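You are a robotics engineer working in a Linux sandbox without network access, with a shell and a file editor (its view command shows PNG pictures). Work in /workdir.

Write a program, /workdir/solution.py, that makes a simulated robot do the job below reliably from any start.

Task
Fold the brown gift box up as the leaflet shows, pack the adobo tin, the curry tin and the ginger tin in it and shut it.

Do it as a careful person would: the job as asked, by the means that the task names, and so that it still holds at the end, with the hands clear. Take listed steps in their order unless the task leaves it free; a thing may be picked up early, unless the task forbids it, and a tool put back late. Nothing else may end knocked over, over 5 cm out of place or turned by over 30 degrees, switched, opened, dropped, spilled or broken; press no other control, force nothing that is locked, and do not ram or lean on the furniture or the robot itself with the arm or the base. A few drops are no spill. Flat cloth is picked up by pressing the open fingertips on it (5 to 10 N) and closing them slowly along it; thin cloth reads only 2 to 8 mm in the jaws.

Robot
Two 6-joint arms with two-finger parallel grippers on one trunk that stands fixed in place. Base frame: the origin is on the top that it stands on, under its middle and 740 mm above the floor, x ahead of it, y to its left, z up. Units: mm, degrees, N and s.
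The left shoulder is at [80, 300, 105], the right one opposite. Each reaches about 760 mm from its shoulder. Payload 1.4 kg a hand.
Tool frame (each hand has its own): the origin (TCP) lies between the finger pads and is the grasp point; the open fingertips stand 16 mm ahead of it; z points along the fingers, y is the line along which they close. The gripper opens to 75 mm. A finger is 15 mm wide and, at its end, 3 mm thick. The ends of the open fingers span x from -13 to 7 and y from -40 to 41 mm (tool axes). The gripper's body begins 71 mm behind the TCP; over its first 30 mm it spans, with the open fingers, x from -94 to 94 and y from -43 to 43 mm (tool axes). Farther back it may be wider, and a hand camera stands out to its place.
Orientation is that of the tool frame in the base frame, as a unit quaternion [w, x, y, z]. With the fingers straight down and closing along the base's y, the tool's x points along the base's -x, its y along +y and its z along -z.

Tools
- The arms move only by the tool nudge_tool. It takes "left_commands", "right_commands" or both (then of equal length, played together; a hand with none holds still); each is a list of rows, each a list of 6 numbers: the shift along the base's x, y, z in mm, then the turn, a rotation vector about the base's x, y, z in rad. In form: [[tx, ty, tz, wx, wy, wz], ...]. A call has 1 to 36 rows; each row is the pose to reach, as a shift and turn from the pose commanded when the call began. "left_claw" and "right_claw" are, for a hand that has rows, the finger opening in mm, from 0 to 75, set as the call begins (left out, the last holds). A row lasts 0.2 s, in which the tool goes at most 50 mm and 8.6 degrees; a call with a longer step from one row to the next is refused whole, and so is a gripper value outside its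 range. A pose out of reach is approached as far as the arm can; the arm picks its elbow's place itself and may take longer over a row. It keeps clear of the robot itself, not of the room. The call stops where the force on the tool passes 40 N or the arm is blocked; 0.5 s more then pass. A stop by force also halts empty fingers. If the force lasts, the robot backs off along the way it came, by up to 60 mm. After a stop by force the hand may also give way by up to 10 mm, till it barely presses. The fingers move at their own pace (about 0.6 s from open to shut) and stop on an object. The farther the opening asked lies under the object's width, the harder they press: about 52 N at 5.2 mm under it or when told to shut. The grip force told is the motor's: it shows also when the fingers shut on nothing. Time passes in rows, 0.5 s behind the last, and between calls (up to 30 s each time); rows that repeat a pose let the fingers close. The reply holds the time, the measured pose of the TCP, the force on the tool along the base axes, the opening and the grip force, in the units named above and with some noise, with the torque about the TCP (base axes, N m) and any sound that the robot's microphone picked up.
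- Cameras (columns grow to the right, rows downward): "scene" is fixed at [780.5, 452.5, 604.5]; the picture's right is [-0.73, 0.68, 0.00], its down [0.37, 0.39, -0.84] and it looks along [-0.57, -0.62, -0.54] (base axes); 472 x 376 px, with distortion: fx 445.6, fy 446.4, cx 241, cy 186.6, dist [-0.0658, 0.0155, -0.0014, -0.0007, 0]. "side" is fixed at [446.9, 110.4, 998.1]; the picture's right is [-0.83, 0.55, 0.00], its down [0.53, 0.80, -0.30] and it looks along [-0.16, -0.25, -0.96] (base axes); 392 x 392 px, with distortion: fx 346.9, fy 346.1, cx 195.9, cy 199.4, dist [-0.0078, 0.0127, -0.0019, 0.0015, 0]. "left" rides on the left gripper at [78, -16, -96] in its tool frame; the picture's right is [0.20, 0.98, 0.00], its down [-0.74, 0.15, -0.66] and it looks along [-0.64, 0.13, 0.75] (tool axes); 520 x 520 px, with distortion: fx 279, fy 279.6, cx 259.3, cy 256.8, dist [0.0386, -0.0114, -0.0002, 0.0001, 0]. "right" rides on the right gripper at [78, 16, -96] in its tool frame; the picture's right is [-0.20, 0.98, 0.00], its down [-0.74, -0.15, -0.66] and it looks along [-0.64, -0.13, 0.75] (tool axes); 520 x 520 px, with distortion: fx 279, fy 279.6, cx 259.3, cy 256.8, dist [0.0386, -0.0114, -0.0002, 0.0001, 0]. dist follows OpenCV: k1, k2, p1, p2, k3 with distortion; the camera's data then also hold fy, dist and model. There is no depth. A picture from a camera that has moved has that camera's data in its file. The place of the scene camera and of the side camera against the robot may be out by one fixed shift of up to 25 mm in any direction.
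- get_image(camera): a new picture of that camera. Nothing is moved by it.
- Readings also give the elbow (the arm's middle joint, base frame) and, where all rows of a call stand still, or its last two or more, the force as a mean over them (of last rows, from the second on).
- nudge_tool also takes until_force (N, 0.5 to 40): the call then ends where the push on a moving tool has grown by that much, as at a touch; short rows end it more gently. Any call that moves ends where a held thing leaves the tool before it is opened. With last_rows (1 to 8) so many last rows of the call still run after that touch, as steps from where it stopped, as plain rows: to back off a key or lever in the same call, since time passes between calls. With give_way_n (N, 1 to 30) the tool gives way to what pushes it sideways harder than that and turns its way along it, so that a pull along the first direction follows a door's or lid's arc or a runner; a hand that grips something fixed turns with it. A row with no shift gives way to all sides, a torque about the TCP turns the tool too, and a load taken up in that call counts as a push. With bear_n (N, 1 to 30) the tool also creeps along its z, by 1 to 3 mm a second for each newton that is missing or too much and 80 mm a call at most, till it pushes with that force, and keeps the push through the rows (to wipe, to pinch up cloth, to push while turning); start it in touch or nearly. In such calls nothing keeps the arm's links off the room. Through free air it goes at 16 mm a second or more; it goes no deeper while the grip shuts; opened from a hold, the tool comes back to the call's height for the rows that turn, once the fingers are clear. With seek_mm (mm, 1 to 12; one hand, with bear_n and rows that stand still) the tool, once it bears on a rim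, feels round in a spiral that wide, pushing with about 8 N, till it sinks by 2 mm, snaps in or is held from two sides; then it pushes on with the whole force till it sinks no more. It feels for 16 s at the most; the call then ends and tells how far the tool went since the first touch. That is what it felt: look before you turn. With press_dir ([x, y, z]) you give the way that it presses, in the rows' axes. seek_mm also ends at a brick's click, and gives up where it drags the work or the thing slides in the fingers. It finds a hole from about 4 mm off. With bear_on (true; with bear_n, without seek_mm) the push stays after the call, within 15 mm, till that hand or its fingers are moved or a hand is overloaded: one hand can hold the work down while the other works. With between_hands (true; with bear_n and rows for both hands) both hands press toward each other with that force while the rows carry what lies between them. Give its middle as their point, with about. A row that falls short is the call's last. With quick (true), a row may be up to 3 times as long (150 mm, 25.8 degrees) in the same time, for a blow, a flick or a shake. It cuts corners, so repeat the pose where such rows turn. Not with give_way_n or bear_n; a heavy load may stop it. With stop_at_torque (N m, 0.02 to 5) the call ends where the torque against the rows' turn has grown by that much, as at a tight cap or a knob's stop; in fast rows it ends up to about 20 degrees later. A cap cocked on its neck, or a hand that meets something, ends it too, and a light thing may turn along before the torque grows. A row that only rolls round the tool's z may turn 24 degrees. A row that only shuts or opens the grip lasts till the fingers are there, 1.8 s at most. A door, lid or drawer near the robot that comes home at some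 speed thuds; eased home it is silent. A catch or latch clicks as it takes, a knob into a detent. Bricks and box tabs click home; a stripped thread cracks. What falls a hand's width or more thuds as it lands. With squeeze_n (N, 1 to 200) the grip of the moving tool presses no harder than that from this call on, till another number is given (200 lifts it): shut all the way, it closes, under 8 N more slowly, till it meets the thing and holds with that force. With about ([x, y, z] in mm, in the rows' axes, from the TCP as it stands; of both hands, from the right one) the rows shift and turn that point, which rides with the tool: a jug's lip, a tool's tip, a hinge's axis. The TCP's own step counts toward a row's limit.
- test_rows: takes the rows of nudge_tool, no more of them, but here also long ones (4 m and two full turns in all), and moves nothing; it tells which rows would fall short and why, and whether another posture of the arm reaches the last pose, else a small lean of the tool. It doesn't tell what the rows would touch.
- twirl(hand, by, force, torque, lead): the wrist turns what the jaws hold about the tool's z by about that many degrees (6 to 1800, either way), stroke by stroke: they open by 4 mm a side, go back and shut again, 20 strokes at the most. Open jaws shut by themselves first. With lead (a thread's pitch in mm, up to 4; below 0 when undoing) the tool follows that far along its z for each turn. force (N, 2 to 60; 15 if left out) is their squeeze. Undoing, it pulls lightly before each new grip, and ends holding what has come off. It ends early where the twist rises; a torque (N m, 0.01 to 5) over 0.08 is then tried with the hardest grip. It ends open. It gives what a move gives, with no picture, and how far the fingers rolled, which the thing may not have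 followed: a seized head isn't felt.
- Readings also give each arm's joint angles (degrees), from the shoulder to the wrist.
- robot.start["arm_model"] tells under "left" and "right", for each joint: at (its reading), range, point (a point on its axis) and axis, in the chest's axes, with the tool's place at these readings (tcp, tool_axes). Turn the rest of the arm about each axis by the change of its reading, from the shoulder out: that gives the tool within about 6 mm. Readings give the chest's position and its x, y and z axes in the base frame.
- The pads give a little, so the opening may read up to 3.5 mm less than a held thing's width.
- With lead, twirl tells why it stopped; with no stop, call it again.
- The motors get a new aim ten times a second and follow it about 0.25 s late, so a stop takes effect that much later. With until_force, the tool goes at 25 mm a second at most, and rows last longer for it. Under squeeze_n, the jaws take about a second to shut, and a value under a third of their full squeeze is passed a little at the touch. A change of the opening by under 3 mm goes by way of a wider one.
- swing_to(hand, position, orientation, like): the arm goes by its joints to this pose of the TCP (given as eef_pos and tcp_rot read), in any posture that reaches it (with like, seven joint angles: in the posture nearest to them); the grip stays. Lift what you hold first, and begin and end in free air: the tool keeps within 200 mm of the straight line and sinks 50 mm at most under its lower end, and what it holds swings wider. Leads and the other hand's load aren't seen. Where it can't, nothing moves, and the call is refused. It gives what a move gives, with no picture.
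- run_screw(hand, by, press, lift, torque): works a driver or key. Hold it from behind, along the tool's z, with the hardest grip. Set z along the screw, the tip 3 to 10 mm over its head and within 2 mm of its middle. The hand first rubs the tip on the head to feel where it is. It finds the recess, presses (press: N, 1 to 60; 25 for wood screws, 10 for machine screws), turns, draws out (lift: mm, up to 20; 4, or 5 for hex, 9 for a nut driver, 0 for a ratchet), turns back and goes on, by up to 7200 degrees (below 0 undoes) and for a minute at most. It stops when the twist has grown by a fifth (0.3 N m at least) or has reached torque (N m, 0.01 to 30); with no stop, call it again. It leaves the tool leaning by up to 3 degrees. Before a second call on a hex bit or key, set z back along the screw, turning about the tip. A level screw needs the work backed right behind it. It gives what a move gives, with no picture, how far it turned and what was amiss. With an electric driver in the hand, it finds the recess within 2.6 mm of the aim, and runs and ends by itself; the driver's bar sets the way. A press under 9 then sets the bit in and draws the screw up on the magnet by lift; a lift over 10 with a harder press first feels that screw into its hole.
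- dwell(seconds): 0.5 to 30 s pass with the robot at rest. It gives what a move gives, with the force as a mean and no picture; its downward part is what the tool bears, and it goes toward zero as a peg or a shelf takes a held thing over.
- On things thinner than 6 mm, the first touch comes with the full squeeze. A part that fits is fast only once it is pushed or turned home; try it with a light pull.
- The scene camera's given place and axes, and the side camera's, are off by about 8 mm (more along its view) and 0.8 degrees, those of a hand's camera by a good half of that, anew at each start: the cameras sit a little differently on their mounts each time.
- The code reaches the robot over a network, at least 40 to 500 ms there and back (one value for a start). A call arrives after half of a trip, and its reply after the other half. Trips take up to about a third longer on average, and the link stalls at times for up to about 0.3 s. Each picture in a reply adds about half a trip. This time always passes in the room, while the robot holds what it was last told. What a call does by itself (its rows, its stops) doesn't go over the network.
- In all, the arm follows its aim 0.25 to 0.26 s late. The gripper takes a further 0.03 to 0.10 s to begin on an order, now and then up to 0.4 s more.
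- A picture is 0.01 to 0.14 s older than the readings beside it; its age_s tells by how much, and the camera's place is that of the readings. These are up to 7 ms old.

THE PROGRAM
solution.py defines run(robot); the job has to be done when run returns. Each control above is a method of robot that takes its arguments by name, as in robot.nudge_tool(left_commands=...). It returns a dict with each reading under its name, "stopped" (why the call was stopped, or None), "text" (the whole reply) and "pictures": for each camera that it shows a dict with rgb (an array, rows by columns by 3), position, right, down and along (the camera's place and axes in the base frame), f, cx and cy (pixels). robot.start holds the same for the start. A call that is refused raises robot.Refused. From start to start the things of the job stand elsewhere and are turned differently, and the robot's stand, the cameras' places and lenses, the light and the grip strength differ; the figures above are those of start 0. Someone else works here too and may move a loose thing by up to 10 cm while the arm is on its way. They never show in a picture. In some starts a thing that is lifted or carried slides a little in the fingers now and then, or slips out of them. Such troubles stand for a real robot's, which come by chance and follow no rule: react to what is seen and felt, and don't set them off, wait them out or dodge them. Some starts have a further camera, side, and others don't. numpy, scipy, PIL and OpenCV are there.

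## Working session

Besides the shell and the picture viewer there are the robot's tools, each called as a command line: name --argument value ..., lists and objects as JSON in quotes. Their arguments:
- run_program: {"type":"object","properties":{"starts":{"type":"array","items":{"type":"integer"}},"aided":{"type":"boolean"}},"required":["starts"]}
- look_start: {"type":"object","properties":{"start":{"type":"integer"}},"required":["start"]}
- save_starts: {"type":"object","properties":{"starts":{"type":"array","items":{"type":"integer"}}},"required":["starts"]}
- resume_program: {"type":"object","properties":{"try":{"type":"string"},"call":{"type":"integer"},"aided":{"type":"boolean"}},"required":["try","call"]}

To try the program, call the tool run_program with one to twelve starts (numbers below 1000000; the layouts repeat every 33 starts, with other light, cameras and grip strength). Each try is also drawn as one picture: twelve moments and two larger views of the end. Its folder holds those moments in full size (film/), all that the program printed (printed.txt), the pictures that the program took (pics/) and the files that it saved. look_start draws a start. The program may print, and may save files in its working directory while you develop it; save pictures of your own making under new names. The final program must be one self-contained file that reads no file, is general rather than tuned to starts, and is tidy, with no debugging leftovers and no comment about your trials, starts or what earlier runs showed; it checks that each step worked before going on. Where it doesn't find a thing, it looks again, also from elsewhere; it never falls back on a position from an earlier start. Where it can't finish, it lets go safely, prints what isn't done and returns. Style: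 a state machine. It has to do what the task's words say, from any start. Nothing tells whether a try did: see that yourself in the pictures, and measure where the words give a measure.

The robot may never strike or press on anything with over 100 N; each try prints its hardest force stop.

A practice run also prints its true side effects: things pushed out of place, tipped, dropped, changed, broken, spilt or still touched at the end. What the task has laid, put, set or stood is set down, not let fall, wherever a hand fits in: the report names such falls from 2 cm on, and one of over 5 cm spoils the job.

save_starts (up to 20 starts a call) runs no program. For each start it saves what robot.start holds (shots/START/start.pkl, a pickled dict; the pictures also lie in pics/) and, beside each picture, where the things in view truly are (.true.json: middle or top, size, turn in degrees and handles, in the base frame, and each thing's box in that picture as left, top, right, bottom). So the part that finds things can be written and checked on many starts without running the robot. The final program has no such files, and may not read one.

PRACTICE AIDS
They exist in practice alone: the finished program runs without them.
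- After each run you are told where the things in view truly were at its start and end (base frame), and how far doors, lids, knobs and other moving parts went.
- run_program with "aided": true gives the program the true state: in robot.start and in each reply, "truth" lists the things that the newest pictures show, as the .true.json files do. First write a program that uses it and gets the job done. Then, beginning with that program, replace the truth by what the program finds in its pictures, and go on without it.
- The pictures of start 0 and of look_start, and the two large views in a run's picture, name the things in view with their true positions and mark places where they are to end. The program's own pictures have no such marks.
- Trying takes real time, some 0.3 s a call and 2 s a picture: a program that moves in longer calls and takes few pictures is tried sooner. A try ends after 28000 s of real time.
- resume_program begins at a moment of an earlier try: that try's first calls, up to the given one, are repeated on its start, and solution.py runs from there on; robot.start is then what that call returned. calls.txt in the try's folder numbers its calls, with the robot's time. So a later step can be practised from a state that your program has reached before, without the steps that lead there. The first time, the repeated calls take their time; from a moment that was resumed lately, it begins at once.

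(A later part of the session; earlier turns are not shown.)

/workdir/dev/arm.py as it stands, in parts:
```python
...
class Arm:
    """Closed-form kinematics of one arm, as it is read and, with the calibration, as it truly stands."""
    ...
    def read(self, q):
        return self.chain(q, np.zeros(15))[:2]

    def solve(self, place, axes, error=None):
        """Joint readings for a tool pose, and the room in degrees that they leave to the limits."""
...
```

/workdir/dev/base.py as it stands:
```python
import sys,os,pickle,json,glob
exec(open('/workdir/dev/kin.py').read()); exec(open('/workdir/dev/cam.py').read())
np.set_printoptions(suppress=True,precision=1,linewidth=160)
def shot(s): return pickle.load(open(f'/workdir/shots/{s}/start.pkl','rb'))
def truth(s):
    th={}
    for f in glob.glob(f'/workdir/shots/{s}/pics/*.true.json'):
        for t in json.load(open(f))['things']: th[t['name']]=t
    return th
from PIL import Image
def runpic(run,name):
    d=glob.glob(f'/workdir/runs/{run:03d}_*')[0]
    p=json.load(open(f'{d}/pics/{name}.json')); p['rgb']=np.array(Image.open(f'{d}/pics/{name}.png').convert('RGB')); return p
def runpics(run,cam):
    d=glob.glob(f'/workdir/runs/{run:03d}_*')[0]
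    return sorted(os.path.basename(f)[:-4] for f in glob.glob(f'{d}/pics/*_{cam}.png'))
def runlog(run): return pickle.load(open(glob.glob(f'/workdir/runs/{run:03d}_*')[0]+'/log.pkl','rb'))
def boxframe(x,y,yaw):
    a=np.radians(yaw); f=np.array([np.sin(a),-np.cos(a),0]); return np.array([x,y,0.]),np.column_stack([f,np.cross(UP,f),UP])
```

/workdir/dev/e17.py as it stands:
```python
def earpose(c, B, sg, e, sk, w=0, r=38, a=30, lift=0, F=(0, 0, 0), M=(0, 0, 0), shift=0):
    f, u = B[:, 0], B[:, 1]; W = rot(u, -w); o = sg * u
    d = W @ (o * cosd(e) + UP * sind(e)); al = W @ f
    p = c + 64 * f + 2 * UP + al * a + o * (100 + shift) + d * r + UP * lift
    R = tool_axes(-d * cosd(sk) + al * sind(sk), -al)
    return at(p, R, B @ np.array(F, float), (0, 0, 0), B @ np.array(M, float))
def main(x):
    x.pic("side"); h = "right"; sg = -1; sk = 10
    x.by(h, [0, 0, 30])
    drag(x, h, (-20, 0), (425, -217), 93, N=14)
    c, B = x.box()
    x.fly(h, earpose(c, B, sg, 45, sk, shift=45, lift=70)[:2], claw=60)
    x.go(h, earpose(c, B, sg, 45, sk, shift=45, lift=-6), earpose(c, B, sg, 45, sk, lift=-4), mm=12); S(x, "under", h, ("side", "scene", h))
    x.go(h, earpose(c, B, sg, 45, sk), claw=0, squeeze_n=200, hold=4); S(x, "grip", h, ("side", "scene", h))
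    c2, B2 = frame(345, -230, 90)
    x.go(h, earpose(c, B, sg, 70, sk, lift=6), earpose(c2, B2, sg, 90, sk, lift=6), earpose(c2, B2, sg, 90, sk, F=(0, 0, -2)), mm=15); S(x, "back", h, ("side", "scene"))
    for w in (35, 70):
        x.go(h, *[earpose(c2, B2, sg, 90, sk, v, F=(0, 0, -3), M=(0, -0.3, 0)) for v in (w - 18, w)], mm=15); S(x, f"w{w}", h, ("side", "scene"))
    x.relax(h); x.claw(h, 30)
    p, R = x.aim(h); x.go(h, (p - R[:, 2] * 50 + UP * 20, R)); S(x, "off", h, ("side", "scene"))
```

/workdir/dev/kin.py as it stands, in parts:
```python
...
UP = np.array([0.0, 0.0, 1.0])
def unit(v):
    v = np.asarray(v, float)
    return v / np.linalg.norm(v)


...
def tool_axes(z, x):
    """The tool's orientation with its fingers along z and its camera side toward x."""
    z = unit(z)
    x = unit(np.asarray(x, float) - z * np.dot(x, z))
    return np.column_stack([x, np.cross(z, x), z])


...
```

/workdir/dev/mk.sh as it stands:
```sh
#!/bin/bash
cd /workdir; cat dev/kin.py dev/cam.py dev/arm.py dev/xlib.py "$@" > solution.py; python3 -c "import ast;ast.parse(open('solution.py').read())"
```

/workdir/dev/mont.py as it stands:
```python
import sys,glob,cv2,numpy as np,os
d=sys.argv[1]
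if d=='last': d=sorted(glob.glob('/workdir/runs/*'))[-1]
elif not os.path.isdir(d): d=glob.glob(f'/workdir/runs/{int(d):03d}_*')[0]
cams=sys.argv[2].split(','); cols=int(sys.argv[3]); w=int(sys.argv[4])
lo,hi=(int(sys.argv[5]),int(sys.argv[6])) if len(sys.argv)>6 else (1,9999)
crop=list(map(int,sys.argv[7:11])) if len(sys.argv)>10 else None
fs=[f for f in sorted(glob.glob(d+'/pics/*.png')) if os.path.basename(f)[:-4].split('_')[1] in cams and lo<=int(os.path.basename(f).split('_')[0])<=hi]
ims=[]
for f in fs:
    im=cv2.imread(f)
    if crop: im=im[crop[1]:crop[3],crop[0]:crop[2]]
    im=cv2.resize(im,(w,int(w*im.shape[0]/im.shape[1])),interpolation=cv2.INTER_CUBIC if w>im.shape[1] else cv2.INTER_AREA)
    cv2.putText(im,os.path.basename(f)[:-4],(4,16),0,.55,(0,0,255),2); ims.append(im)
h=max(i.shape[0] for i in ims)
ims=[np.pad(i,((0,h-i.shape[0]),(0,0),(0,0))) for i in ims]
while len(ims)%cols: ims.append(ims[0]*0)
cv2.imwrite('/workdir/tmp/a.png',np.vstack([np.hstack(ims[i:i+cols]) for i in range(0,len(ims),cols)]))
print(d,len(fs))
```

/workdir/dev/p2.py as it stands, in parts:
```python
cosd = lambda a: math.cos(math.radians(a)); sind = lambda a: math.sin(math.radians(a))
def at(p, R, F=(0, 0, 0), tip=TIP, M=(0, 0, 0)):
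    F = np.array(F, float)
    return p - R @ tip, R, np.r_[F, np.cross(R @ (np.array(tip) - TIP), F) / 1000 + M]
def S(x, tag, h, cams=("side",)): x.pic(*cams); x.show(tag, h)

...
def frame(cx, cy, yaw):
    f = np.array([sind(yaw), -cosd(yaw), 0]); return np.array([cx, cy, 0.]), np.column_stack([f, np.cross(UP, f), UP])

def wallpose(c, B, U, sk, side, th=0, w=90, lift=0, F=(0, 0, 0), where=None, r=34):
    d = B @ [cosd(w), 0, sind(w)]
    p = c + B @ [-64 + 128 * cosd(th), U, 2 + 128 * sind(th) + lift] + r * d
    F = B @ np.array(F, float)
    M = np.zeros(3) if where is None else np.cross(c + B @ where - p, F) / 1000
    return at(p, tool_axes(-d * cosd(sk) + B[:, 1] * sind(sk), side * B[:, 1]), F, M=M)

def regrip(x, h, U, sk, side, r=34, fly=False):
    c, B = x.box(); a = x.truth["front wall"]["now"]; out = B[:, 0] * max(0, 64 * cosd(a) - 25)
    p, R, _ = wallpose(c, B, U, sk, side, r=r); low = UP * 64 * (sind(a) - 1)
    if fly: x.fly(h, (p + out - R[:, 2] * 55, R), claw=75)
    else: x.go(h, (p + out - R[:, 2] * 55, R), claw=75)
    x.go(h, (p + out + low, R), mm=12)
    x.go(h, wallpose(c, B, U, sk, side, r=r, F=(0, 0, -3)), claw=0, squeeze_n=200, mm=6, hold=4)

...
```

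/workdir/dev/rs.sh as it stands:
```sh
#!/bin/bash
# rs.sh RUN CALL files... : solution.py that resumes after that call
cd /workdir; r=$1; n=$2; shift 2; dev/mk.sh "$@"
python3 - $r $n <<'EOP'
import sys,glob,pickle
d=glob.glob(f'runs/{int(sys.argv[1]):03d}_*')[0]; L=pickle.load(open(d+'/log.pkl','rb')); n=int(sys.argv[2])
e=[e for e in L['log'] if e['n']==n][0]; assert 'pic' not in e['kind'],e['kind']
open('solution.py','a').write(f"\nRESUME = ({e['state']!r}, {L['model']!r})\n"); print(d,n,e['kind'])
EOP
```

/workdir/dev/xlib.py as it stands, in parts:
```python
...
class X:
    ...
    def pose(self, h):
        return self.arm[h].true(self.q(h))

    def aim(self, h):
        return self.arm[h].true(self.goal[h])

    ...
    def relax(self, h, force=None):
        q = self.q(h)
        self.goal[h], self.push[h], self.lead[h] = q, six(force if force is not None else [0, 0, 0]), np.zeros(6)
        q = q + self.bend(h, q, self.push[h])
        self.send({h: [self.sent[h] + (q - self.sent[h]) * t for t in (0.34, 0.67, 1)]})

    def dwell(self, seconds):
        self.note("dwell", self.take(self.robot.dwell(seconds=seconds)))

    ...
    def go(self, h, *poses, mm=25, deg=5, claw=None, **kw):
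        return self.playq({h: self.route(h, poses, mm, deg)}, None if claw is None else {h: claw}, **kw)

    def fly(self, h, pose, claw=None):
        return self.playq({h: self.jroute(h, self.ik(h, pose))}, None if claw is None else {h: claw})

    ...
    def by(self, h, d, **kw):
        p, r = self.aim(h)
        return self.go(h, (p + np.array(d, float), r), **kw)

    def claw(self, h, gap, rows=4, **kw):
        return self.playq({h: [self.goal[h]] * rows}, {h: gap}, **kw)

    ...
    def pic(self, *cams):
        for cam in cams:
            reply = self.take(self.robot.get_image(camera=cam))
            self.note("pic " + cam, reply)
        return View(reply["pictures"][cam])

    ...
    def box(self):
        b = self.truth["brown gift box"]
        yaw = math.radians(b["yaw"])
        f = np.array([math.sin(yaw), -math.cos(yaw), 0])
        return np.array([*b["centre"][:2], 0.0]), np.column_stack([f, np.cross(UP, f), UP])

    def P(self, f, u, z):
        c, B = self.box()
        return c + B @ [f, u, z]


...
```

resume_program --try "025_start24" --call 21 --aided true

```text
start 24: the program ran to its end; ended at 51 s after 10 calls; force stops 0; side effects: none; picture: runs/036_start24/film.png
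truly, at the start (base frame, mm): brown gift box middle [325.0, 6.0, 2.0], turned 112.0 degrees; adobo tin middle [277.0, 308.0, 17.0], turned 20.0 degrees; brown gift box inside top [321.0, 4.0, 3.0], turned 112.0 degrees; curry tin middle [234.0, 385.0, 17.0], turned 29.0 degrees; ginger tin middle [192.0, 462.0, 17.0], turned 38.0 degrees; brown gift box left inner wall middle [401.0, -187.0, 2.0], turned to 0.0 degrees (shut 90.0, open 0.0); brown gift box left wall top middle [388.0, -154.0, 2.0], turned to 0.0 degrees (shut 90.0, open 0.0); brown gift box left outer wall middle [375.0, -121.0, 2.0], turned to 0.0 degrees (shut 90.0, open 0.0); brown gift box left back ear middle [284.0, -149.0, 2.0], turned to 0.0 degrees (shut 90.0, open 0.0); brown gift box left front ear middle [461.0, -79.0, 2.0], turned to -0.0 degrees (shut 90.0, open 0.0); white tin board middle [234.0, 385.0, 4.0], turned 29.0 degrees; brown gift box left lid wing middle [189.0, -173.0, 2.0], turned to 0.0 degrees (shut 90.0, open 0.0); brown gift box back wall middle [235.0, -30.0, 2.0], turned to -0.0 degrees (shut 90.0, open 0.0); brown gift box front wall middle [414.0, 41.0, 2.0], turned to 0.0 degrees (shut 90.0, open 0.0); brown gift box lid middle [147.0, -65.0, 2.0], turned to -0.0 degrees (shut 90.0, open 0.0); brown gift box tuck flap middle [62.0, -99.0, 2.0], turned to -0.0 degrees (shut 90.0, open 0.0)
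truly, at the end (base frame, mm): brown gift box middle [435.0, -219.0, 2.0], turned 89.0 degrees; adobo tin middle [277.0, 308.0, 17.0], turned 20.0 degrees; brown gift box inside top [431.0, -219.0, 3.0], turned 89.0 degrees; curry tin middle [234.0, 385.0, 17.0], turned 29.0 degrees; ginger tin middle [192.0, 462.0, 17.0], turned 38.0 degrees; brown gift box back wall middle [338.0, -217.0, 2.0], turned to 0.0 degrees (shut 90.0, open 0.0); brown gift box front wall middle [531.0, -220.0, 2.0], turned to 0.2 degrees (shut 90.0, open 0.0); brown gift box right outer wall middle [437.0, -83.0, 2.0], turned to 0.1 degrees (shut 90.0, open 0.0); brown gift box left outer wall middle [433.0, -355.0, 2.0], turned to 0.0 degrees (shut 90.0, open 0.0); brown gift box right back ear middle [342.0, -89.0, 2.0], turned to 0.0 degrees (shut 90.0, open 0.0); brown gift box left back ear middle [338.0, -346.0, 2.0], turned to 0.2 degrees (shut 90.0, open 0.0); brown gift box lid middle [243.0, -216.0, 2.0], turned to -0.0 degrees (shut 90.0, open 0.0); brown gift box right wall top middle [438.0, -47.0, 2.0], turned to -0.0 degrees (shut 90.0, open 0.0); brown gift box left wall top middle [432.0, -391.0, 2.0], turned to -0.0 degrees (shut 90.0, open 0.0); brown gift box right front ear middle [532.0, -92.0, 2.0], turned to 0.0 degrees (shut 90.0, open 0.0); brown gift box left front ear middle [528.0, -349.0, 2.0], turned to 0.0 degrees (shut 90.0, open 0.0)
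truly, parts that move: brown gift box left inner wall turns from 90 (shut) to 0 (open) degrees: 0 at the start, 0 to 0 on the way, 0 at the end; brown gift box left wall top turns from 90 (shut) to 0 (open) degrees: 0 at the start, 0 to 0 on the way, -0 at the end; brown gift box left outer wall turns from 90 (shut) to 0 (open) degrees: 0 at the start, 0 to 0.1 on the way, 0 at the end; brown gift box left back ear turns from 90 (shut) to 0 (open) degrees: 0 at the start, 0 to 0.2 on the way, 0.2 at the end; brown gift box left front ear turns from 90 (shut) to 0 (open) degrees: -0 at the start, -0 to -0 on the way, 0 at the end; brown gift box left lid wing turns from 90 (shut) to 0 (open) degrees: 0 at the start, 0 to 0 on the way, 0 at the end; brown gift box back wall turns from 90 (shut) to 0 (open) degrees: -0 at the start, -0 to -0 on the way, 0 at the end; brown gift box front wall turns from 90 (shut) to 0 (open) degrees: 0 at the start, 0 to 0.2 on the way, 0.2 at the end
27 pressed r tip=[-23.8   2.2   3. ] err=[-3.8  2.2 -1. ] rot=[ 0.  1. -0.] gap=75 box 360,-217,2 y93 t0 
29 dragged r tip=[-16.2   5.4   5.5] err=[13.7  5.   1.5] rot=[ 1. -3.  1.] gap=75 box 435,-219,2 y89 t0 
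31 up r tip=[-30.5   1.8  44.1] err=[-0.5  1.3  0.1] rot=[0. 0. 0.] gap=75 box 435,-219,2 y89 t0 
UNREACHABLE right [ 526.  -392.5   98.9] z=[ 0.2  0.7 -0.7] q=[-26.6  70.5  12.7 104.2  41.9 -23.2] room=-38.5
```

```bash
cd /workdir; cat > dev/off.py <<'EOF'
exec(open('/workdir/dev/base.py').read()); exec(open('/workdir/dev/arm.py').read())
TIP=np.array([0,0,16.])
exec(open('/workdir/dev/p2.py').read())
_m=shot(24)['arm_model']; ARM={h:Arm(_m[h],np.array([0,0,105.])) for h in ('left','right')}
def room(h,*poses): return min(float(ARM[h].solve(np.array(p[0],float),p[1])[1]) for p in poses)
EOF
cat > tmp/s1.py <<'EOF'
exec(open('dev/off.py').read()); exec(open('dev/e17.py').read())
for edge in (425,475):
  for yaw in (59,75,90,105,127):
    for h,sg in (('right',-1),('right',1),('left',1)):
      row=[]
      for y0 in (-120,-180,-240,-300):
        c,B=frame(0,y0,yaw); g=c+B@[72,sg*135,0]; c[0]+=edge-g[0]
        com=(c+B@[-55,0,0])[0]
        best=max((room(h,earpose(c,B,sg,e,sk,shift=40,lift=30),earpose(c,B,sg,e,sk)),e,sk) for e in (45,55) for sk in (0,15,30,40))
        low=[(sk,e) for sk in (0,15,30,40) for e in (45,55) if room(h,earpose(c,B,sg,e,sk,shift=40,lift=30),earpose(c,B,sg,e,sk))>8]
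        row.append(f"{low[0] if low else '-':}".ljust(9))
      if edge-com>70: print(edge,yaw,h,sg,'x0',int(c[0]),'com in',int(edge-com),*row)
EOF
python3 tmp/s1.py
```

```text
425 59 right 1 x0 293 com in 178 -         -         -         (40, 55) 
425 59 left 1 x0 293 com in 178 (15, 45)  (30, 45)  (30, 45)  (40, 45) 
425 75 right -1 x0 390 com in 87 (0, 45)   (0, 45)   (15, 45)  (15, 45) 
425 75 right 1 x0 320 com in 157 -         -         (40, 55)  (30, 55) 
425 75 left 1 x0 320 com in 157 (0, 45)   (15, 45)  (15, 45)  (30, 45) 
425 90 right -1 x0 353 com in 127 (0, 55)   (15, 45)  (15, 45)  (30, 45) 
425 90 right 1 x0 353 com in 127 -         (40, 55)  (30, 55)  (30, 45) 
425 90 left 1 x0 353 com in 127 (0, 45)   (0, 45)   (0, 45)   (15, 45) 
425 105 right -1 x0 320 com in 157 (15, 45)  (15, 55)  (30, 45)  (30, 55) 
425 105 right 1 x0 390 com in 87 (40, 55)  (30, 55)  (30, 45)  (15, 45) 
425 105 left 1 x0 390 com in 87 (0, 45)   (0, 45)   (0, 45)   (0, 45)  
425 127 right -1 x0 286 com in 182 (30, 45)  (30, 45)  (30, 55)  (40, 55) 
475 59 right 1 x0 343 com in 178 -         -         -         (40, 55) 
475 59 left 1 x0 343 com in 178 (30, 45)  (30, 45)  (40, 45)  -        
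475 75 right -1 x0 440 com in 87 (0, 45)   (15, 45)  (15, 45)  (15, 55) 
475 75 right 1 x0 370 com in 157 -         -         (40, 55)  (30, 55) 
475 75 left 1 x0 370 com in 157 (15, 45)  (15, 45)  (30, 45)  (30, 45) 
475 90 right -1 x0 403 com in 127 (15, 45)  (15, 45)  (15, 55)  (30, 45) 
475 90 right 1 x0 403 com in 127 -         -         (30, 55)  (30, 45) 
475 90 left 1 x0 403 com in 127 (0, 45)   (0, 45)   (15, 45)  (15, 45) 
475 105 right -1 x0 370 com in 157 (15, 45)  (30, 45)  (30, 45)  (30, 55) 
475 105 right 1 x0 440 com in 87 -         (40, 45)  (30, 45)  (15, 55) 
475 105 left 1 x0 440 com in 87 (0, 45)   (0, 45)   (0, 45)   (0, 45)  
475 127 right -1 x0 336 com in 182 (30, 45)  (30, 55)  (40, 55)  -        
```

```bash
cd /workdir; python3 - <<'EOF'
s=open('dev/e17.py').read()
s=s.replace('sk = 10','sk = 30').replace('(425, -217), 93','(400, -217), 93').replace('(35, 70)','(30, 55)').replace('lift=70','lift=40')
open('dev/e17.py','w').write(s)
EOF
dev/rs.sh 25 21 dev/p2.py dev/e17.py
```

```text
runs/025_start24 21 nudge
```

resume_program --try "025_start24" --call 21 --aided true

```text
start 24: the program ran to its end; ended at 70 s after 25 calls; force stops 0; side effects: gift box left front ear is still touched; picture: runs/037_start24/film.png
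truly, at the start (base frame, mm): brown gift box middle [325.0, 6.0, 2.0], turned 112.0 degrees; adobo tin middle [277.0, 308.0, 17.0], turned 20.0 degrees; brown gift box inside top [321.0, 4.0, 3.0], turned 112.0 degrees; curry tin middle [234.0, 385.0, 17.0], turned 29.0 degrees; ginger tin middle [192.0, 462.0, 17.0], turned 38.0 degrees; brown gift box left inner wall middle [401.0, -187.0, 2.0], turned to 0.0 degrees (shut 90.0, open 0.0); brown gift box left wall top middle [388.0, -154.0, 2.0], turned to 0.0 degrees (shut 90.0, open 0.0); brown gift box left outer wall middle [375.0, -121.0, 2.0], turned to 0.0 degrees (shut 90.0, open 0.0); brown gift box left back ear middle [284.0, -149.0, 2.0], turned to 0.0 degrees (shut 90.0, open 0.0); brown gift box left front ear middle [461.0, -79.0, 2.0], turned to -0.0 degrees (shut 90.0, open 0.0); white tin board middle [234.0, 385.0, 4.0], turned 29.0 degrees; brown gift box left lid wing middle [189.0, -173.0, 2.0], turned to 0.0 degrees (shut 90.0, open 0.0); brown gift box back wall middle [235.0, -30.0, 2.0], turned to -0.0 degrees (shut 90.0, open 0.0); brown gift box front wall middle [414.0, 41.0, 2.0], turned to 0.0 degrees (shut 90.0, open 0.0); brown gift box lid middle [147.0, -65.0, 2.0], turned to -0.0 degrees (shut 90.0, open 0.0); brown gift box tuck flap middle [62.0, -99.0, 2.0], turned to -0.0 degrees (shut 90.0, open 0.0)
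truly, at the end (base frame, mm): brown gift box middle [356.0, -227.0, 2.0], turned 90.0 degrees; adobo tin middle [277.0, 308.0, 17.0], turned 20.0 degrees; brown gift box inside top [352.0, -227.0, 3.0], turned 90.0 degrees; curry tin middle [234.0, 385.0, 17.0], turned 29.0 degrees; ginger tin middle [192.0, 462.0, 17.0], turned 38.0 degrees; brown gift box left front ear middle [437.0, -328.0, 40.0], turned to 88.7 degrees (shut 90.0, open 0.0); brown gift box left outer wall middle [356.0, -363.0, 2.0], turned to 0.1 degrees (shut 90.0, open 0.0); brown gift box left wall top middle [356.0, -399.0, 2.0], turned to -0.1 degrees (shut 90.0, open 0.0); brown gift box front wall middle [450.0, -227.0, 15.0], turned to 23.8 degrees (shut 90.0, open 0.0); brown gift box left inner wall middle [356.0, -435.0, 2.0], turned to 0.0 degrees (shut 90.0, open 0.0); brown gift box left back ear middle [261.0, -356.0, 2.0], turned to 0.2 degrees (shut 90.0, open 0.0); brown gift box back wall middle [259.0, -228.0, 2.0], turned to 0.0 degrees (shut 90.0, open 0.0); brown gift box right front ear middle [448.0, -99.0, 15.0], turned to 1.1 degrees (shut 90.0, open 0.0); brown gift box right outer wall middle [356.0, -91.0, 2.0], turned to -0.0 degrees (shut 90.0, open 0.0); white tin board middle [234.0, 385.0, 4.0], turned 29.0 degrees; brown gift box left lid wing middle [164.0, -344.0, 2.0], turned to 0.1 degrees (shut 90.0, open 0.0)
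truly, parts that move: brown gift box left inner wall turns from 90 (shut) to 0 (open) degrees: 0 at the start, 0 to 0 on the way, 0 at the end; brown gift box left wall top turns from 90 (shut) to 0 (open) degrees: 0 at the start, -0.1 to 0 on the way, -0.1 at the end; brown gift box left outer wall turns from 90 (shut) to 0 (open) degrees: 0 at the start, 0 to 0.4 on the way, 0.1 at the end; brown gift box left back ear turns from 90 (shut) to 0 (open) degrees: 0 at the start, 0 to 0.2 on the way, 0.2 at the end; brown gift box left front ear turns from 90 (shut) to 0 (open) degrees: -0 at the start, -0 to 88.7 on the way, 88.7 at the end; brown gift box left lid wing turns from 90 (shut) to 0 (open) degrees: 0 at the start, 0 to 0.2 on the way, 0.1 at the end; brown gift box back wall turns from 90 (shut) to 0 (open) degrees: -0 at the start, -0.7 to -0 on the way, 0 at the end; brown gift box front wall turns from 90 (shut) to 0 (open) degrees: 0 at the start, -4.3 to 23.8 on the way, 23.8 at the end
27 pressed r tip=[-23.9   2.2   3. ] err=[-3.9  2.2 -1. ] rot=[ 0.  1. -0.] gap=75 box 360,-217,2 y93 t0 
29 dragged r tip=[-16.4   3.    5.5] err=[10.6  3.5  1.5] rot=[ 1. -2.  1.] gap=75 box 407,-217,2 y91 t0 
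31 up r tip=[-29.5   1.3  44.1] err=[-0.5  1.8  0.1] rot=[-0.  0.  0.] gap=75 box 409,-217,2 y91 t0 
36 under r tip=[ 102.  -120.4   10.6] err=[-1.9  0.7 -4.4] rot=[0. 1. 0.] gap=60 box 407,-213,2 y91 t0 
40 grip r tip=[ 105.4 -125.9   30.6] err=[ 3.2  2.7 11.5] rot=[ 1. -1. -0.] gap=2 box 398,-215,3 y96 t1 bw=-1 fw=-4 lfe=44 rfe=1
43 back r tip=[103.4 -99.3  43.6] err=[21.2  6.1 17.4] rot=[ 2. -5.  1.] gap=2 box 363,-226,4 y91 t0 bw=-1 fw=-3 lfe=87 rfe=1
46 w30 r tip=[ 80.8 -99.8  54.6] err=[ 7.   3.2 12.7] rot=[ 1. -3.  1.] gap=2 box 356,-227,2 y90 t0 fw=24 lfe=89 rfe=1
UNREACHABLE right [ 398.8 -330.    48.9] z=[ 1.  -0.  -0.2] q=[-12.9  -2.1 174.5 -75.6  75.6  -0.6] room=0.5
```

```bash
cd /workdir; rm -f tmp/a.png; python3 dev/mont.py last scene,right 3 520
```

```text
/workdir/runs/037_start24 6
```

View /workdir/tmp/a.png

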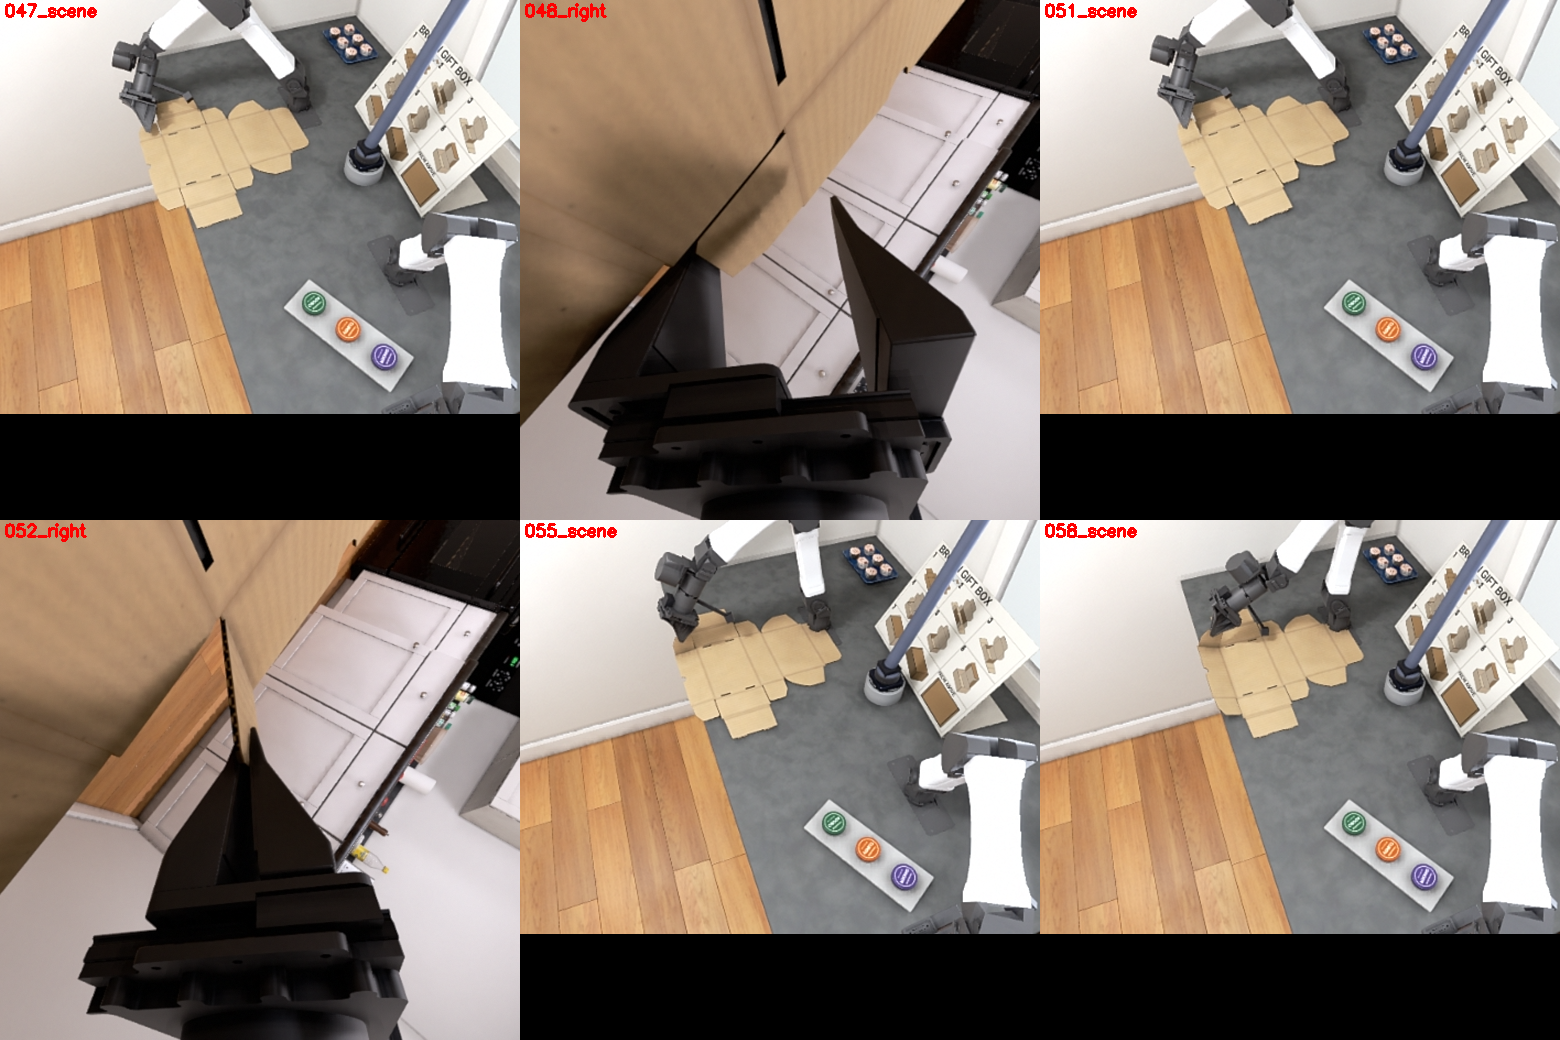

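```bash
cd /workdir
cat > tmp/s2.py <<'EOF'
exec(open('dev/off.py').read())
path=((0,90),(20,100),(45,110),(70,120),(90,125),(110,130),(125,135),(140,145))
for h,U,sk,side in (('right',-50,30,1),('right',-50,30,-1),('right',-50,40,1),('right',-30,15,1),('right',-30,15,-1),('right',0,-30,1),('right',0,-30,-1),('left',60,-35,1),('left',60,-35,-1),('left',60,-45,1),('left',60,-45,-1)):
  for y0 in (-160,-220,-280):
    print(h,U,sk,side,y0,*[f"{x0}:"+",".join(str(int(min(99,room(h,wallpose(*frame(x0,y0,90),U,sk,side,th,w))))) for th,w in path[::7]+path[3:4]).ljust(12) for x0 in (340,380,420,460)])
EOF
python3 tmp/s2.py
```

```text
right -50 30 1 -160 340:32,-20,34    380:28,-1,38     420:23,12,37     460:16,11,35    
right -50 30 1 -220 340:25,-9,24     380:21,0,30      420:16,21,34     460:8,21,36     
right -50 30 1 -280 340:17,-4,15     380:14,2,21      420:8,14,25      460:-2,27,27    
right -50 30 -1 -160 340:30,-10,36    380:27,12,38     420:21,3,36      460:14,12,35    
right -50 30 -1 -220 340:23,-26,19    380:21,-33,20    420:16,-24,22    460:8,11,23     
right -50 30 -1 -280 340:12,-20,-4    380:13,-18,1     420:9,-45,6      460:1,-38,9     
right -50 40 1 -160 340:31,-11,33    380:28,6,38      420:23,14,42     460:16,14,41    
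right -50 40 1 -220 340:22,-5,19     380:18,2,25      420:13,17,29     460:5,24,32     
right -50 40 1 -280 340:12,-5,8      380:8,0,13       420:2,8,17       460:-10,19,19   
right -30 15 1 -160 340:24,-20,21    380:24,-60,22    420:22,1,23      460:15,11,24    
right -30 15 1 -220 340:28,-21,30    380:24,-14,35    420:19,16,36     460:12,13,35    
right -30 15 1 -280 340:24,-9,25     380:20,0,31      420:15,22,35     460:7,20,37     
right -30 15 -1 -160 340:29,6,35      380:25,24,39     420:19,20,41     460:10,17,42    
right -30 15 -1 -220 340:27,-15,32    380:23,-4,36     420:18,12,37     460:10,14,36    
right -30 15 -1 -280 340:24,-25,22    380:21,-33,23    420:16,-5,24     460:8,12,25     
right 0 -30 1 -160 340:-4,-14,-35   380:-2,-21,-26   420:-7,-33,-19   460:-29,-49,-13 
right 0 -30 1 -220 340:3,-16,-21    380:6,-19,-12    420:3,-37,-6     460:-8,-61,-1   
right 0 -30 1 -280 340:14,-22,-1    380:15,-20,4     420:10,-48,8     460:2,-31,11    
right 0 -30 -1 -160 340:2,-7,2       380:-4,-1,5      420:-20,4,7      460:-67,13,8    
right 0 -30 -1 -220 340:11,-4,9      380:6,1,14       420:0,10,17      460:-19,22,19   
right 0 -30 -1 -280 340:19,-4,17     380:15,2,22      420:9,15,26      460:0,27,29     
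left 60 -35 1 -160 340:43,39,58     380:35,44,57     420:-9,49,56     460:-61,50,54   
left 60 -35 1 -220 340:23,40,54     380:-18,44,53    420:-64,48,51    460:-115,53,47  
left 60 -35 1 -280 340:-42,40,46    380:-84,44,34    420:-130,48,12   460:-181,52,-13 
left 60 -35 -1 -160 340:-14,-24,-17  380:-11,-17,-13  420:-8,-11,-9    460:-6,-7,-7    
left 60 -35 -1 -220 340:-20,-24,-21  380:-17,-18,-17  420:-14,-13,-14  460:-28,-9,-11  
left 60 -35 -1 -280 340:-25,-24,-23  380:-22,-19,-20  420:-30,-14,-17  460:-81,-11,-14 
left 60 -45 1 -160 340:55,41,66     380:52,39,70     420:35,39,69     460:-15,40,66   
left 60 -45 1 -220 340:55,47,69     380:33,52,68     420:-12,53,66    460:-62,55,63   
left 60 -45 1 -280 340:15,47,64     380:-25,52,62    420:-71,57,59    460:-121,61,36  
left 60 -45 -1 -160 340:-16,-15,-15  380:-13,-10,-11  420:-10,-6,-8    460:-8,-2,-6    
left 60 -45 -1 -220 340:-22,-15,-18  380:-19,-11,-15  420:-17,-7,-12   460:-14,-4,-10  
left 60 -45 -1 -280 340:-27,-15,-21  380:-24,-12,-18  420:-22,-9,-16   460:-37,-6,-13  
```

```bash
cd /workdir
python3 - <<'EOF'
s=open('dev/e17.py').read()
open('dev/p2.py','a').write('\n'+s[:s.index('def main')])
EOF
cat > dev/e18.py <<'EOF'
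def main(x):
    x.pic("side"); h = "right"; sg = -1
    c, B = x.box(); c2, B2 = frame(325, -220, 90)
    p, R = x.pose(h); x.relax(h); x.go(h, (p + c2 - c, R), mm=15); x.relax(h); x.claw(h, 20); S(x, "open", h)
    c, B = x.box(); sk = -5
    x.go(h, earpose(c, B, sg, 80, sk, r=34, a=26), claw=30)
    x.go(h, earpose(c, B, sg, 80, sk, r=34, a=26), claw=0, hold=4); S(x, "regrip", h)
    for w in (30, 62):
        x.go(h, *[earpose(c, B, sg, 85, sk, v, r=34, a=26, F=(0, 0, -3), M=(0, -0.5, 0)) for v in (w - 16, w)], mm=15); S(x, f"w{w}", h, ("side", "scene"))
    x.relax(h); x.claw(h, 30)
    p, R = x.aim(h); x.go(h, (p - R[:, 2] * 45 + UP * 20, R), (p + np.array([-30, -100, 130]), tool_axes(-UP + B[:, 0] * .3, -B[:, 0]))); S(x, "off", h, ("side", "scene"))
    g = "left"; x.by(g, [0, 0, 40])
    regrip(x, g, 55, -38, 1, fly=True); S(x, "F grip", g, ("side", "scene", g))
EOF
dev/rs.sh 37 41 dev/p2.py dev/e18.py
```

```text
runs/037_start24 41 nudge
```

resume_program --try "037_start24" --call 41 --aided true

```text
start 24: the program ran to its end; ended at 92 s after 20 calls; force stops 0; side effects: none; picture: runs/038_start24/film.png
truly, at the start (base frame, mm): brown gift box middle [325.0, 6.0, 2.0], turned 112.0 degrees; adobo tin middle [277.0, 308.0, 17.0], turned 20.0 degrees; brown gift box inside top [321.0, 4.0, 3.0], turned 112.0 degrees; curry tin middle [234.0, 385.0, 17.0], turned 29.0 degrees; ginger tin middle [192.0, 462.0, 17.0], turned 38.0 degrees; brown gift box left inner wall middle [401.0, -187.0, 2.0], turned to 0.0 degrees (shut 90.0, open 0.0); brown gift box left wall top middle [388.0, -154.0, 2.0], turned to 0.0 degrees (shut 90.0, open 0.0); brown gift box left outer wall middle [375.0, -121.0, 2.0], turned to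 0.0 degrees (shut 90.0, open 0.0); brown gift box left back ear middle [284.0, -149.0, 2.0], turned to 0.0 degrees (shut 90.0, open 0.0); brown gift box left front ear middle [461.0, -79.0, 2.0], turned to -0.0 degrees (shut 90.0, open 0.0); white tin board middle [234.0, 385.0, 4.0], turned 29.0 degrees; brown gift box left lid wing middle [189.0, -173.0, 2.0], turned to 0.0 degrees (shut 90.0, open 0.0); brown gift box back wall middle [235.0, -30.0, 2.0], turned to -0.0 degrees (shut 90.0, open 0.0); brown gift box front wall middle [414.0, 41.0, 2.0], turned to 0.0 degrees (shut 90.0, open 0.0); brown gift box lid middle [147.0, -65.0, 2.0], turned to -0.0 degrees (shut 90.0, open 0.0); brown gift box tuck flap middle [62.0, -99.0, 2.0], turned to -0.0 degrees (shut 90.0, open 0.0)
truly, at the end (base frame, mm): brown gift box middle [319.0, -199.0, 2.0], turned 92.0 degrees; adobo tin middle [277.0, 308.0, 17.0], turned 20.0 degrees; brown gift box inside top [315.0, -199.0, 3.0], turned 92.0 degrees; curry tin middle [234.0, 385.0, 17.0], turned 29.0 degrees; ginger tin middle [192.0, 462.0, 17.0], turned 38.0 degrees; brown gift box left inner wall middle [327.0, -406.0, 2.0], turned to 0.0 degrees (shut 90.0, open 0.0); brown gift box left wall top middle [326.0, -371.0, 2.0], turned to -0.1 degrees (shut 90.0, open 0.0); brown gift box left front ear middle [403.0, -314.0, 36.0], turned to 48.7 degrees (shut 90.0, open 0.0); brown gift box left outer wall middle [324.0, -335.0, 2.0], turned to 0.0 degrees (shut 90.0, open 0.0); brown gift box left back ear middle [229.0, -332.0, 2.0], turned to 0.2 degrees (shut 90.0, open 0.0); white tin board middle [234.0, 385.0, 4.0], turned 29.0 degrees; brown gift box front wall middle [410.0, -195.0, 18.0], turned to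 30.7 degrees (shut 90.0, open 0.0); brown gift box left lid wing middle [131.0, -323.0, 2.0], turned to 0.1 degrees (shut 90.0, open 0.0); brown gift box back wall middle [222.0, -203.0, 2.0], turned to -0.0 degrees (shut 90.0, open 0.0); brown gift box lid middle [127.0, -207.0, 2.0], turned to 0.0 degrees (shut 90.0, open 0.0); brown gift box right front ear middle [404.0, -67.0, 18.0], turned to 1.0 degrees (shut 90.0, open 0.0)
truly, parts that move: brown gift box left inner wall turns from 90 (shut) to 0 (open) degrees: 0 at the start, 0 to 0.1 on the way, 0 at the end; brown gift box left wall top turns from 90 (shut) to 0 (open) degrees: 0 at the start, -0.1 to 0 on the way, -0.1 at the end; brown gift box left outer wall turns from 90 (shut) to 0 (open) degrees: 0 at the start, 0 to 0.4 on the way, 0 at the end; brown gift box left back ear turns from 90 (shut) to 0 (open) degrees: 0 at the start, 0 to 0.2 on the way, 0.2 at the end; brown gift box left front ear turns from 90 (shut) to 0 (open) degrees: -0 at the start, -0 to 87.3 on the way, 48.7 at the end; brown gift box left lid wing turns from 90 (shut) to 0 (open) degrees: 0 at the start, 0 to 0.1 on the way, 0.1 at the end; brown gift box back wall turns from 90 (shut) to 0 (open) degrees: -0 at the start, -0.7 to 0.1 on the way, -0 at the end; brown gift box front wall turns from 90 (shut) to 0 (open) degrees: 0 at the start, -4.2 to 61.2 on the way, 30.7 at the end
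47 open r tip=[  97.9 -116.7   45.4] err=[-0.1 -0.4 -0.6] rot=[0. 0. 0.] gap=20 box 328,-209,2 y94 t0 lfe=62 rfe=1
50 regrip r tip=[  85.2 -100.3   24.4] err=[-1.3  4.7  4.6] rot=[1. 0. 0.] gap=2 box 330,-207,2 y94 t0 lfe=78 rfe=1
53 w30 r tip=[  74.4 -100.2   30. ] err=[-1.5  2.9  0.2] rot=[1. 0. 1.] gap=2 box 330,-206,2 y93 t0 fw=30 lfe=84 rfe=1
56 w62 r tip=[  57.1 -100.1   29.4] err=[-3.3  1.3 -2.8] rot=[0. 1. 0.] gap=2 box 329,-208,2 y93 t0 fw=61 lfe=84 rfe=1
61 off r tip=[  26.1 -208.3  149.8] err=[-0.3  0.9 -3.2] rot=[-0.  0.  0.] gap=30 box 319,-199,2 y92 t0 fw=31 lfe=49 rfe=1
UNREACHABLE left [187.9 621.7 151.8] z=[-0. -0. -1.] q=[-62.2  22.9  71.   86.   90.5 -61.4] room=2.0
```

```bash
cd /workdir; cat >> dev/p2.py <<'EOF'
def lean_pose(p, direction, degrees, xdir): 
    return tool_axes(-UP * cosd(degrees) + unit(direction) * sind(degrees), xdir)
EOF
cat > dev/e19.py <<'EOF'
def main(x):
    x.pic("side"); h = "right"; g = "left"; U = 55; sk = -38
    c, B = x.box(); p, R, _ = wallpose(c, B, U, sk, 1)
    x.fly(g, (p + np.array([-40, 120, 130]), R), claw=75)
    regrip(x, g, U, sk, 1); S(x, "F grip", g, ("side", "scene", g))
    c, B = x.box(); c2, B2 = frame(350, -205, 90); f, u = B2[:, 0], B2[:, 1]
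    x.go(g, wallpose(c, B, U, sk, 1, lift=6), wallpose(c2, B2, U, sk, 1, lift=6), wallpose(c2, B2, U, sk, 1), mm=12); S(x, "moved", g)
    c, B = x.box(); f, u = B[:, 0], B[:, 1]
    R = lean_pose(0, u, 20, -u - 0.0 * f); p = x.P(-112, -50, 3)
    x.fly(h, at(p + UP * 70, R)[:2], claw=0); x.go(h, at(p + UP * 10, R), at(p, R), at(p, R, -UP * 15), mm=15); S(x, "N press", h, ("side", "scene"))
    T = lambda th, w, F=(0, 0, 0): wallpose(c, B, U, sk, 1, th, w, F=F)
    x.go(g, T(0, 90), T(20, 100), T(45, 110), mm=15); S(x, "45", g, ("side", "scene"))
    x.go(g, T(70, 120, (0, 0, -2)), T(88, 125, (-2, 0, -6)), mm=15); S(x, "88", g, ("side", "scene"))
    x.go(h, at(p, R), at(p + UP * 30 - u * 20, R), at(p + UP * 130 - u * 170, R)); S(x, "N off", h)
    x.go(g, T(110, 132, (-2, 0, -7)), T(125, 140, (-1, 0, -7)), T(140, 150, (0, 0, -6)), mm=15); S(x, "140", g, ("side", "scene"))
    x.dwell(30)
    x.go(g, T(120, 135, (0, 0, -3)), T(90, 120, (0, 0, -1)), T(60, 110), T(30, 100), T(0, 90), mm=15); S(x, "down", g, ("side", "scene"))
EOF
dev/rs.sh 38 59 dev/p2.py dev/e19.py
```

```text
runs/038_start24 59 nudge
```

resume_program --try "038_start24" --call 59 --aided true

```text
start 24: the program ran to its end; ended at 125 s after 20 calls; force stops 0; side effects: gift box front is still touched; gift box back is still touched; picture: runs/039_start24/film.png
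truly, at the start (base frame, mm): brown gift box middle [325.0, 6.0, 2.0], turned 112.0 degrees; adobo tin middle [277.0, 308.0, 17.0], turned 20.0 degrees; brown gift box inside top [321.0, 4.0, 3.0], turned 112.0 degrees; curry tin middle [234.0, 385.0, 17.0], turned 29.0 degrees; ginger tin middle [192.0, 462.0, 17.0], turned 38.0 degrees; brown gift box left inner wall middle [401.0, -187.0, 2.0], turned to 0.0 degrees (shut 90.0, open 0.0); brown gift box left wall top middle [388.0, -154.0, 2.0], turned to 0.0 degrees (shut 90.0, open 0.0); brown gift box left outer wall middle [375.0, -121.0, 2.0], turned to 0.0 degrees (shut 90.0, open 0.0); brown gift box left back ear middle [284.0, -149.0, 2.0], turned to 0.0 degrees (shut 90.0, open 0.0); brown gift box left front ear middle [461.0, -79.0, 2.0], turned to -0.0 degrees (shut 90.0, open 0.0); white tin board middle [234.0, 385.0, 4.0], turned 29.0 degrees; brown gift box left lid wing middle [189.0, -173.0, 2.0], turned to 0.0 degrees (shut 90.0, open 0.0); brown gift box back wall middle [235.0, -30.0, 2.0], turned to -0.0 degrees (shut 90.0, open 0.0); brown gift box front wall middle [414.0, 41.0, 2.0], turned to 0.0 degrees (shut 90.0, open 0.0); brown gift box lid middle [147.0, -65.0, 2.0], turned to -0.0 degrees (shut 90.0, open 0.0); brown gift box tuck flap middle [62.0, -99.0, 2.0], turned to -0.0 degrees (shut 90.0, open 0.0)
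truly, at the end (base frame, mm): brown gift box middle [294.0, -196.0, 56.0], turned 102.0 degrees; adobo tin middle [277.0, 308.0, 17.0], turned 20.0 degrees; brown gift box inside top [291.0, -197.0, 54.0], turned 102.0 degrees; curry tin middle [234.0, 385.0, 17.0], turned 29.0 degrees; ginger tin middle [192.0, 462.0, 17.0], turned 38.0 degrees; brown gift box right front ear middle [285.0, -68.0, 135.0], turned to 0.9 degrees (shut 90.0, open 0.0); brown gift box back wall middle [227.0, -210.0, 3.0], turned to 54.9 degrees (shut 90.0, open 0.0); brown gift box front wall middle [311.0, -194.0, 135.0], turned to 70.8 degrees (shut 90.0, open 0.0); brown gift box left back ear middle [255.0, -336.0, 2.0], turned to 1.4 degrees (shut 90.0, open 0.0); brown gift box lid middle [134.0, -230.0, 3.0], turned to 0.8 degrees (shut 90.0, open 0.0); brown gift box left lid wing middle [158.0, -344.0, 2.0], turned to 1.4 degrees (shut 90.0, open 0.0); brown gift box right outer wall middle [266.0, -63.0, 58.0], turned to 0.1 degrees (shut 90.0, open 0.0); brown gift box left outer wall middle [322.0, -329.0, 55.0], turned to 1.5 degrees (shut 90.0, open 0.0); brown gift box right wall top middle [258.0, -28.0, 58.0], turned to -0.0 degrees (shut 90.0, open 0.0); brown gift box left front ear middle [320.0, -313.0, 120.0], turned to 48.1 degrees (shut 90.0, open 0.0); brown gift box left wall top middle [329.0, -365.0, 55.0], turned to 0.1 degrees (shut 90.0, open 0.0)
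truly, parts that move: brown gift box left inner wall turns from 90 (shut) to 0 (open) degrees: 0 at the start, 0 to 0.1 on the way, 0.1 at the end; brown gift box left wall top turns from 90 (shut) to 0 (open) degrees: 0 at the start, 0 to 0.1 on the way, 0.1 at the end; brown gift box left outer wall turns from 90 (shut) to 0 (open) degrees: 0 at the start, 0 to 1.5 on the way, 1.5 at the end; brown gift box left back ear turns from 90 (shut) to 0 (open) degrees: 0 at the start, 0 to 1.5 on the way, 1.4 at the end; brown gift box left front ear turns from 90 (shut) to 0 (open) degrees: -0 at the start, -0 to 87.3 on the way, 48.1 at the end; brown gift box left lid wing turns from 90 (shut) to 0 (open) degrees: 0 at the start, 0 to 1.4 on the way, 1.4 at the end; brown gift box back wall turns from 90 (shut) to 0 (open) degrees: -0 at the start, -0.7 to 54.9 on the way, 54.9 at the end; brown gift box front wall turns from 90 (shut) to 0 (open) degrees: 0 at the start, -3.2 to 89.8 on the way, 70.8 at the end
67 F grip l tip=[64.8 58.2 37.1] err=[ 7.2 -6.2  1.1] rot=[-2. -0.  1.] gap=2 box 326,-209,4 y94 t1 fw=90 lfe=48 low=1 rfe=1
69 moved l tip=[68.8 60.2 42.6] err=[-0.2 -4.8  6.6] rot=[-2.  0.  0.] gap=2 box 345,-215,7 y90 t3 bw=2 fw=87 lfe=48 low=2 rfe=1
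73 N press r tip=[-122.3  -52.6    3. ] err=[-9.2 -2.6  0. ] rot=[-1.  2. -0.] gap=0 box 347,-217,6 y89 t4 bw=4 fw=85 lbe=2 lfe=48 llw=1 low=1 rfe=1
76 45 l tip=[ 39.2  58.1 122.8] err=[ 9.3  3.1 -1.6] rot=[ 0. -1.  0.] gap=2 box 330,-215,50 y90 t41 bw=35 fw=70 lbe=1 lfe=48 llw=1 low=1 l=6 rfe=1
79 88 l tip=[ 13.6  55.3 134.5] err=[ 33.6  14.2 -23.2] rot=[ 2. -1.  9.] gap=3 box 294,-196,56 y102 t55 bw=55 fw=71 lbe=1 lfe=48 llw=1 low=2 l=1 rfe=1
UNREACHABLE right [ 233.  -365.5   98. ] z=[ 0.   0.3 -0.9] q=[ -29.5  -17.4  124.4   80.    69.3 -118.5] room=-0.5
```

```bash
cd /workdir; rm -f tmp/a.png; python3 dev/mont.py last scene,side 4 480
```

```text
/workdir/runs/039_start24 10
```

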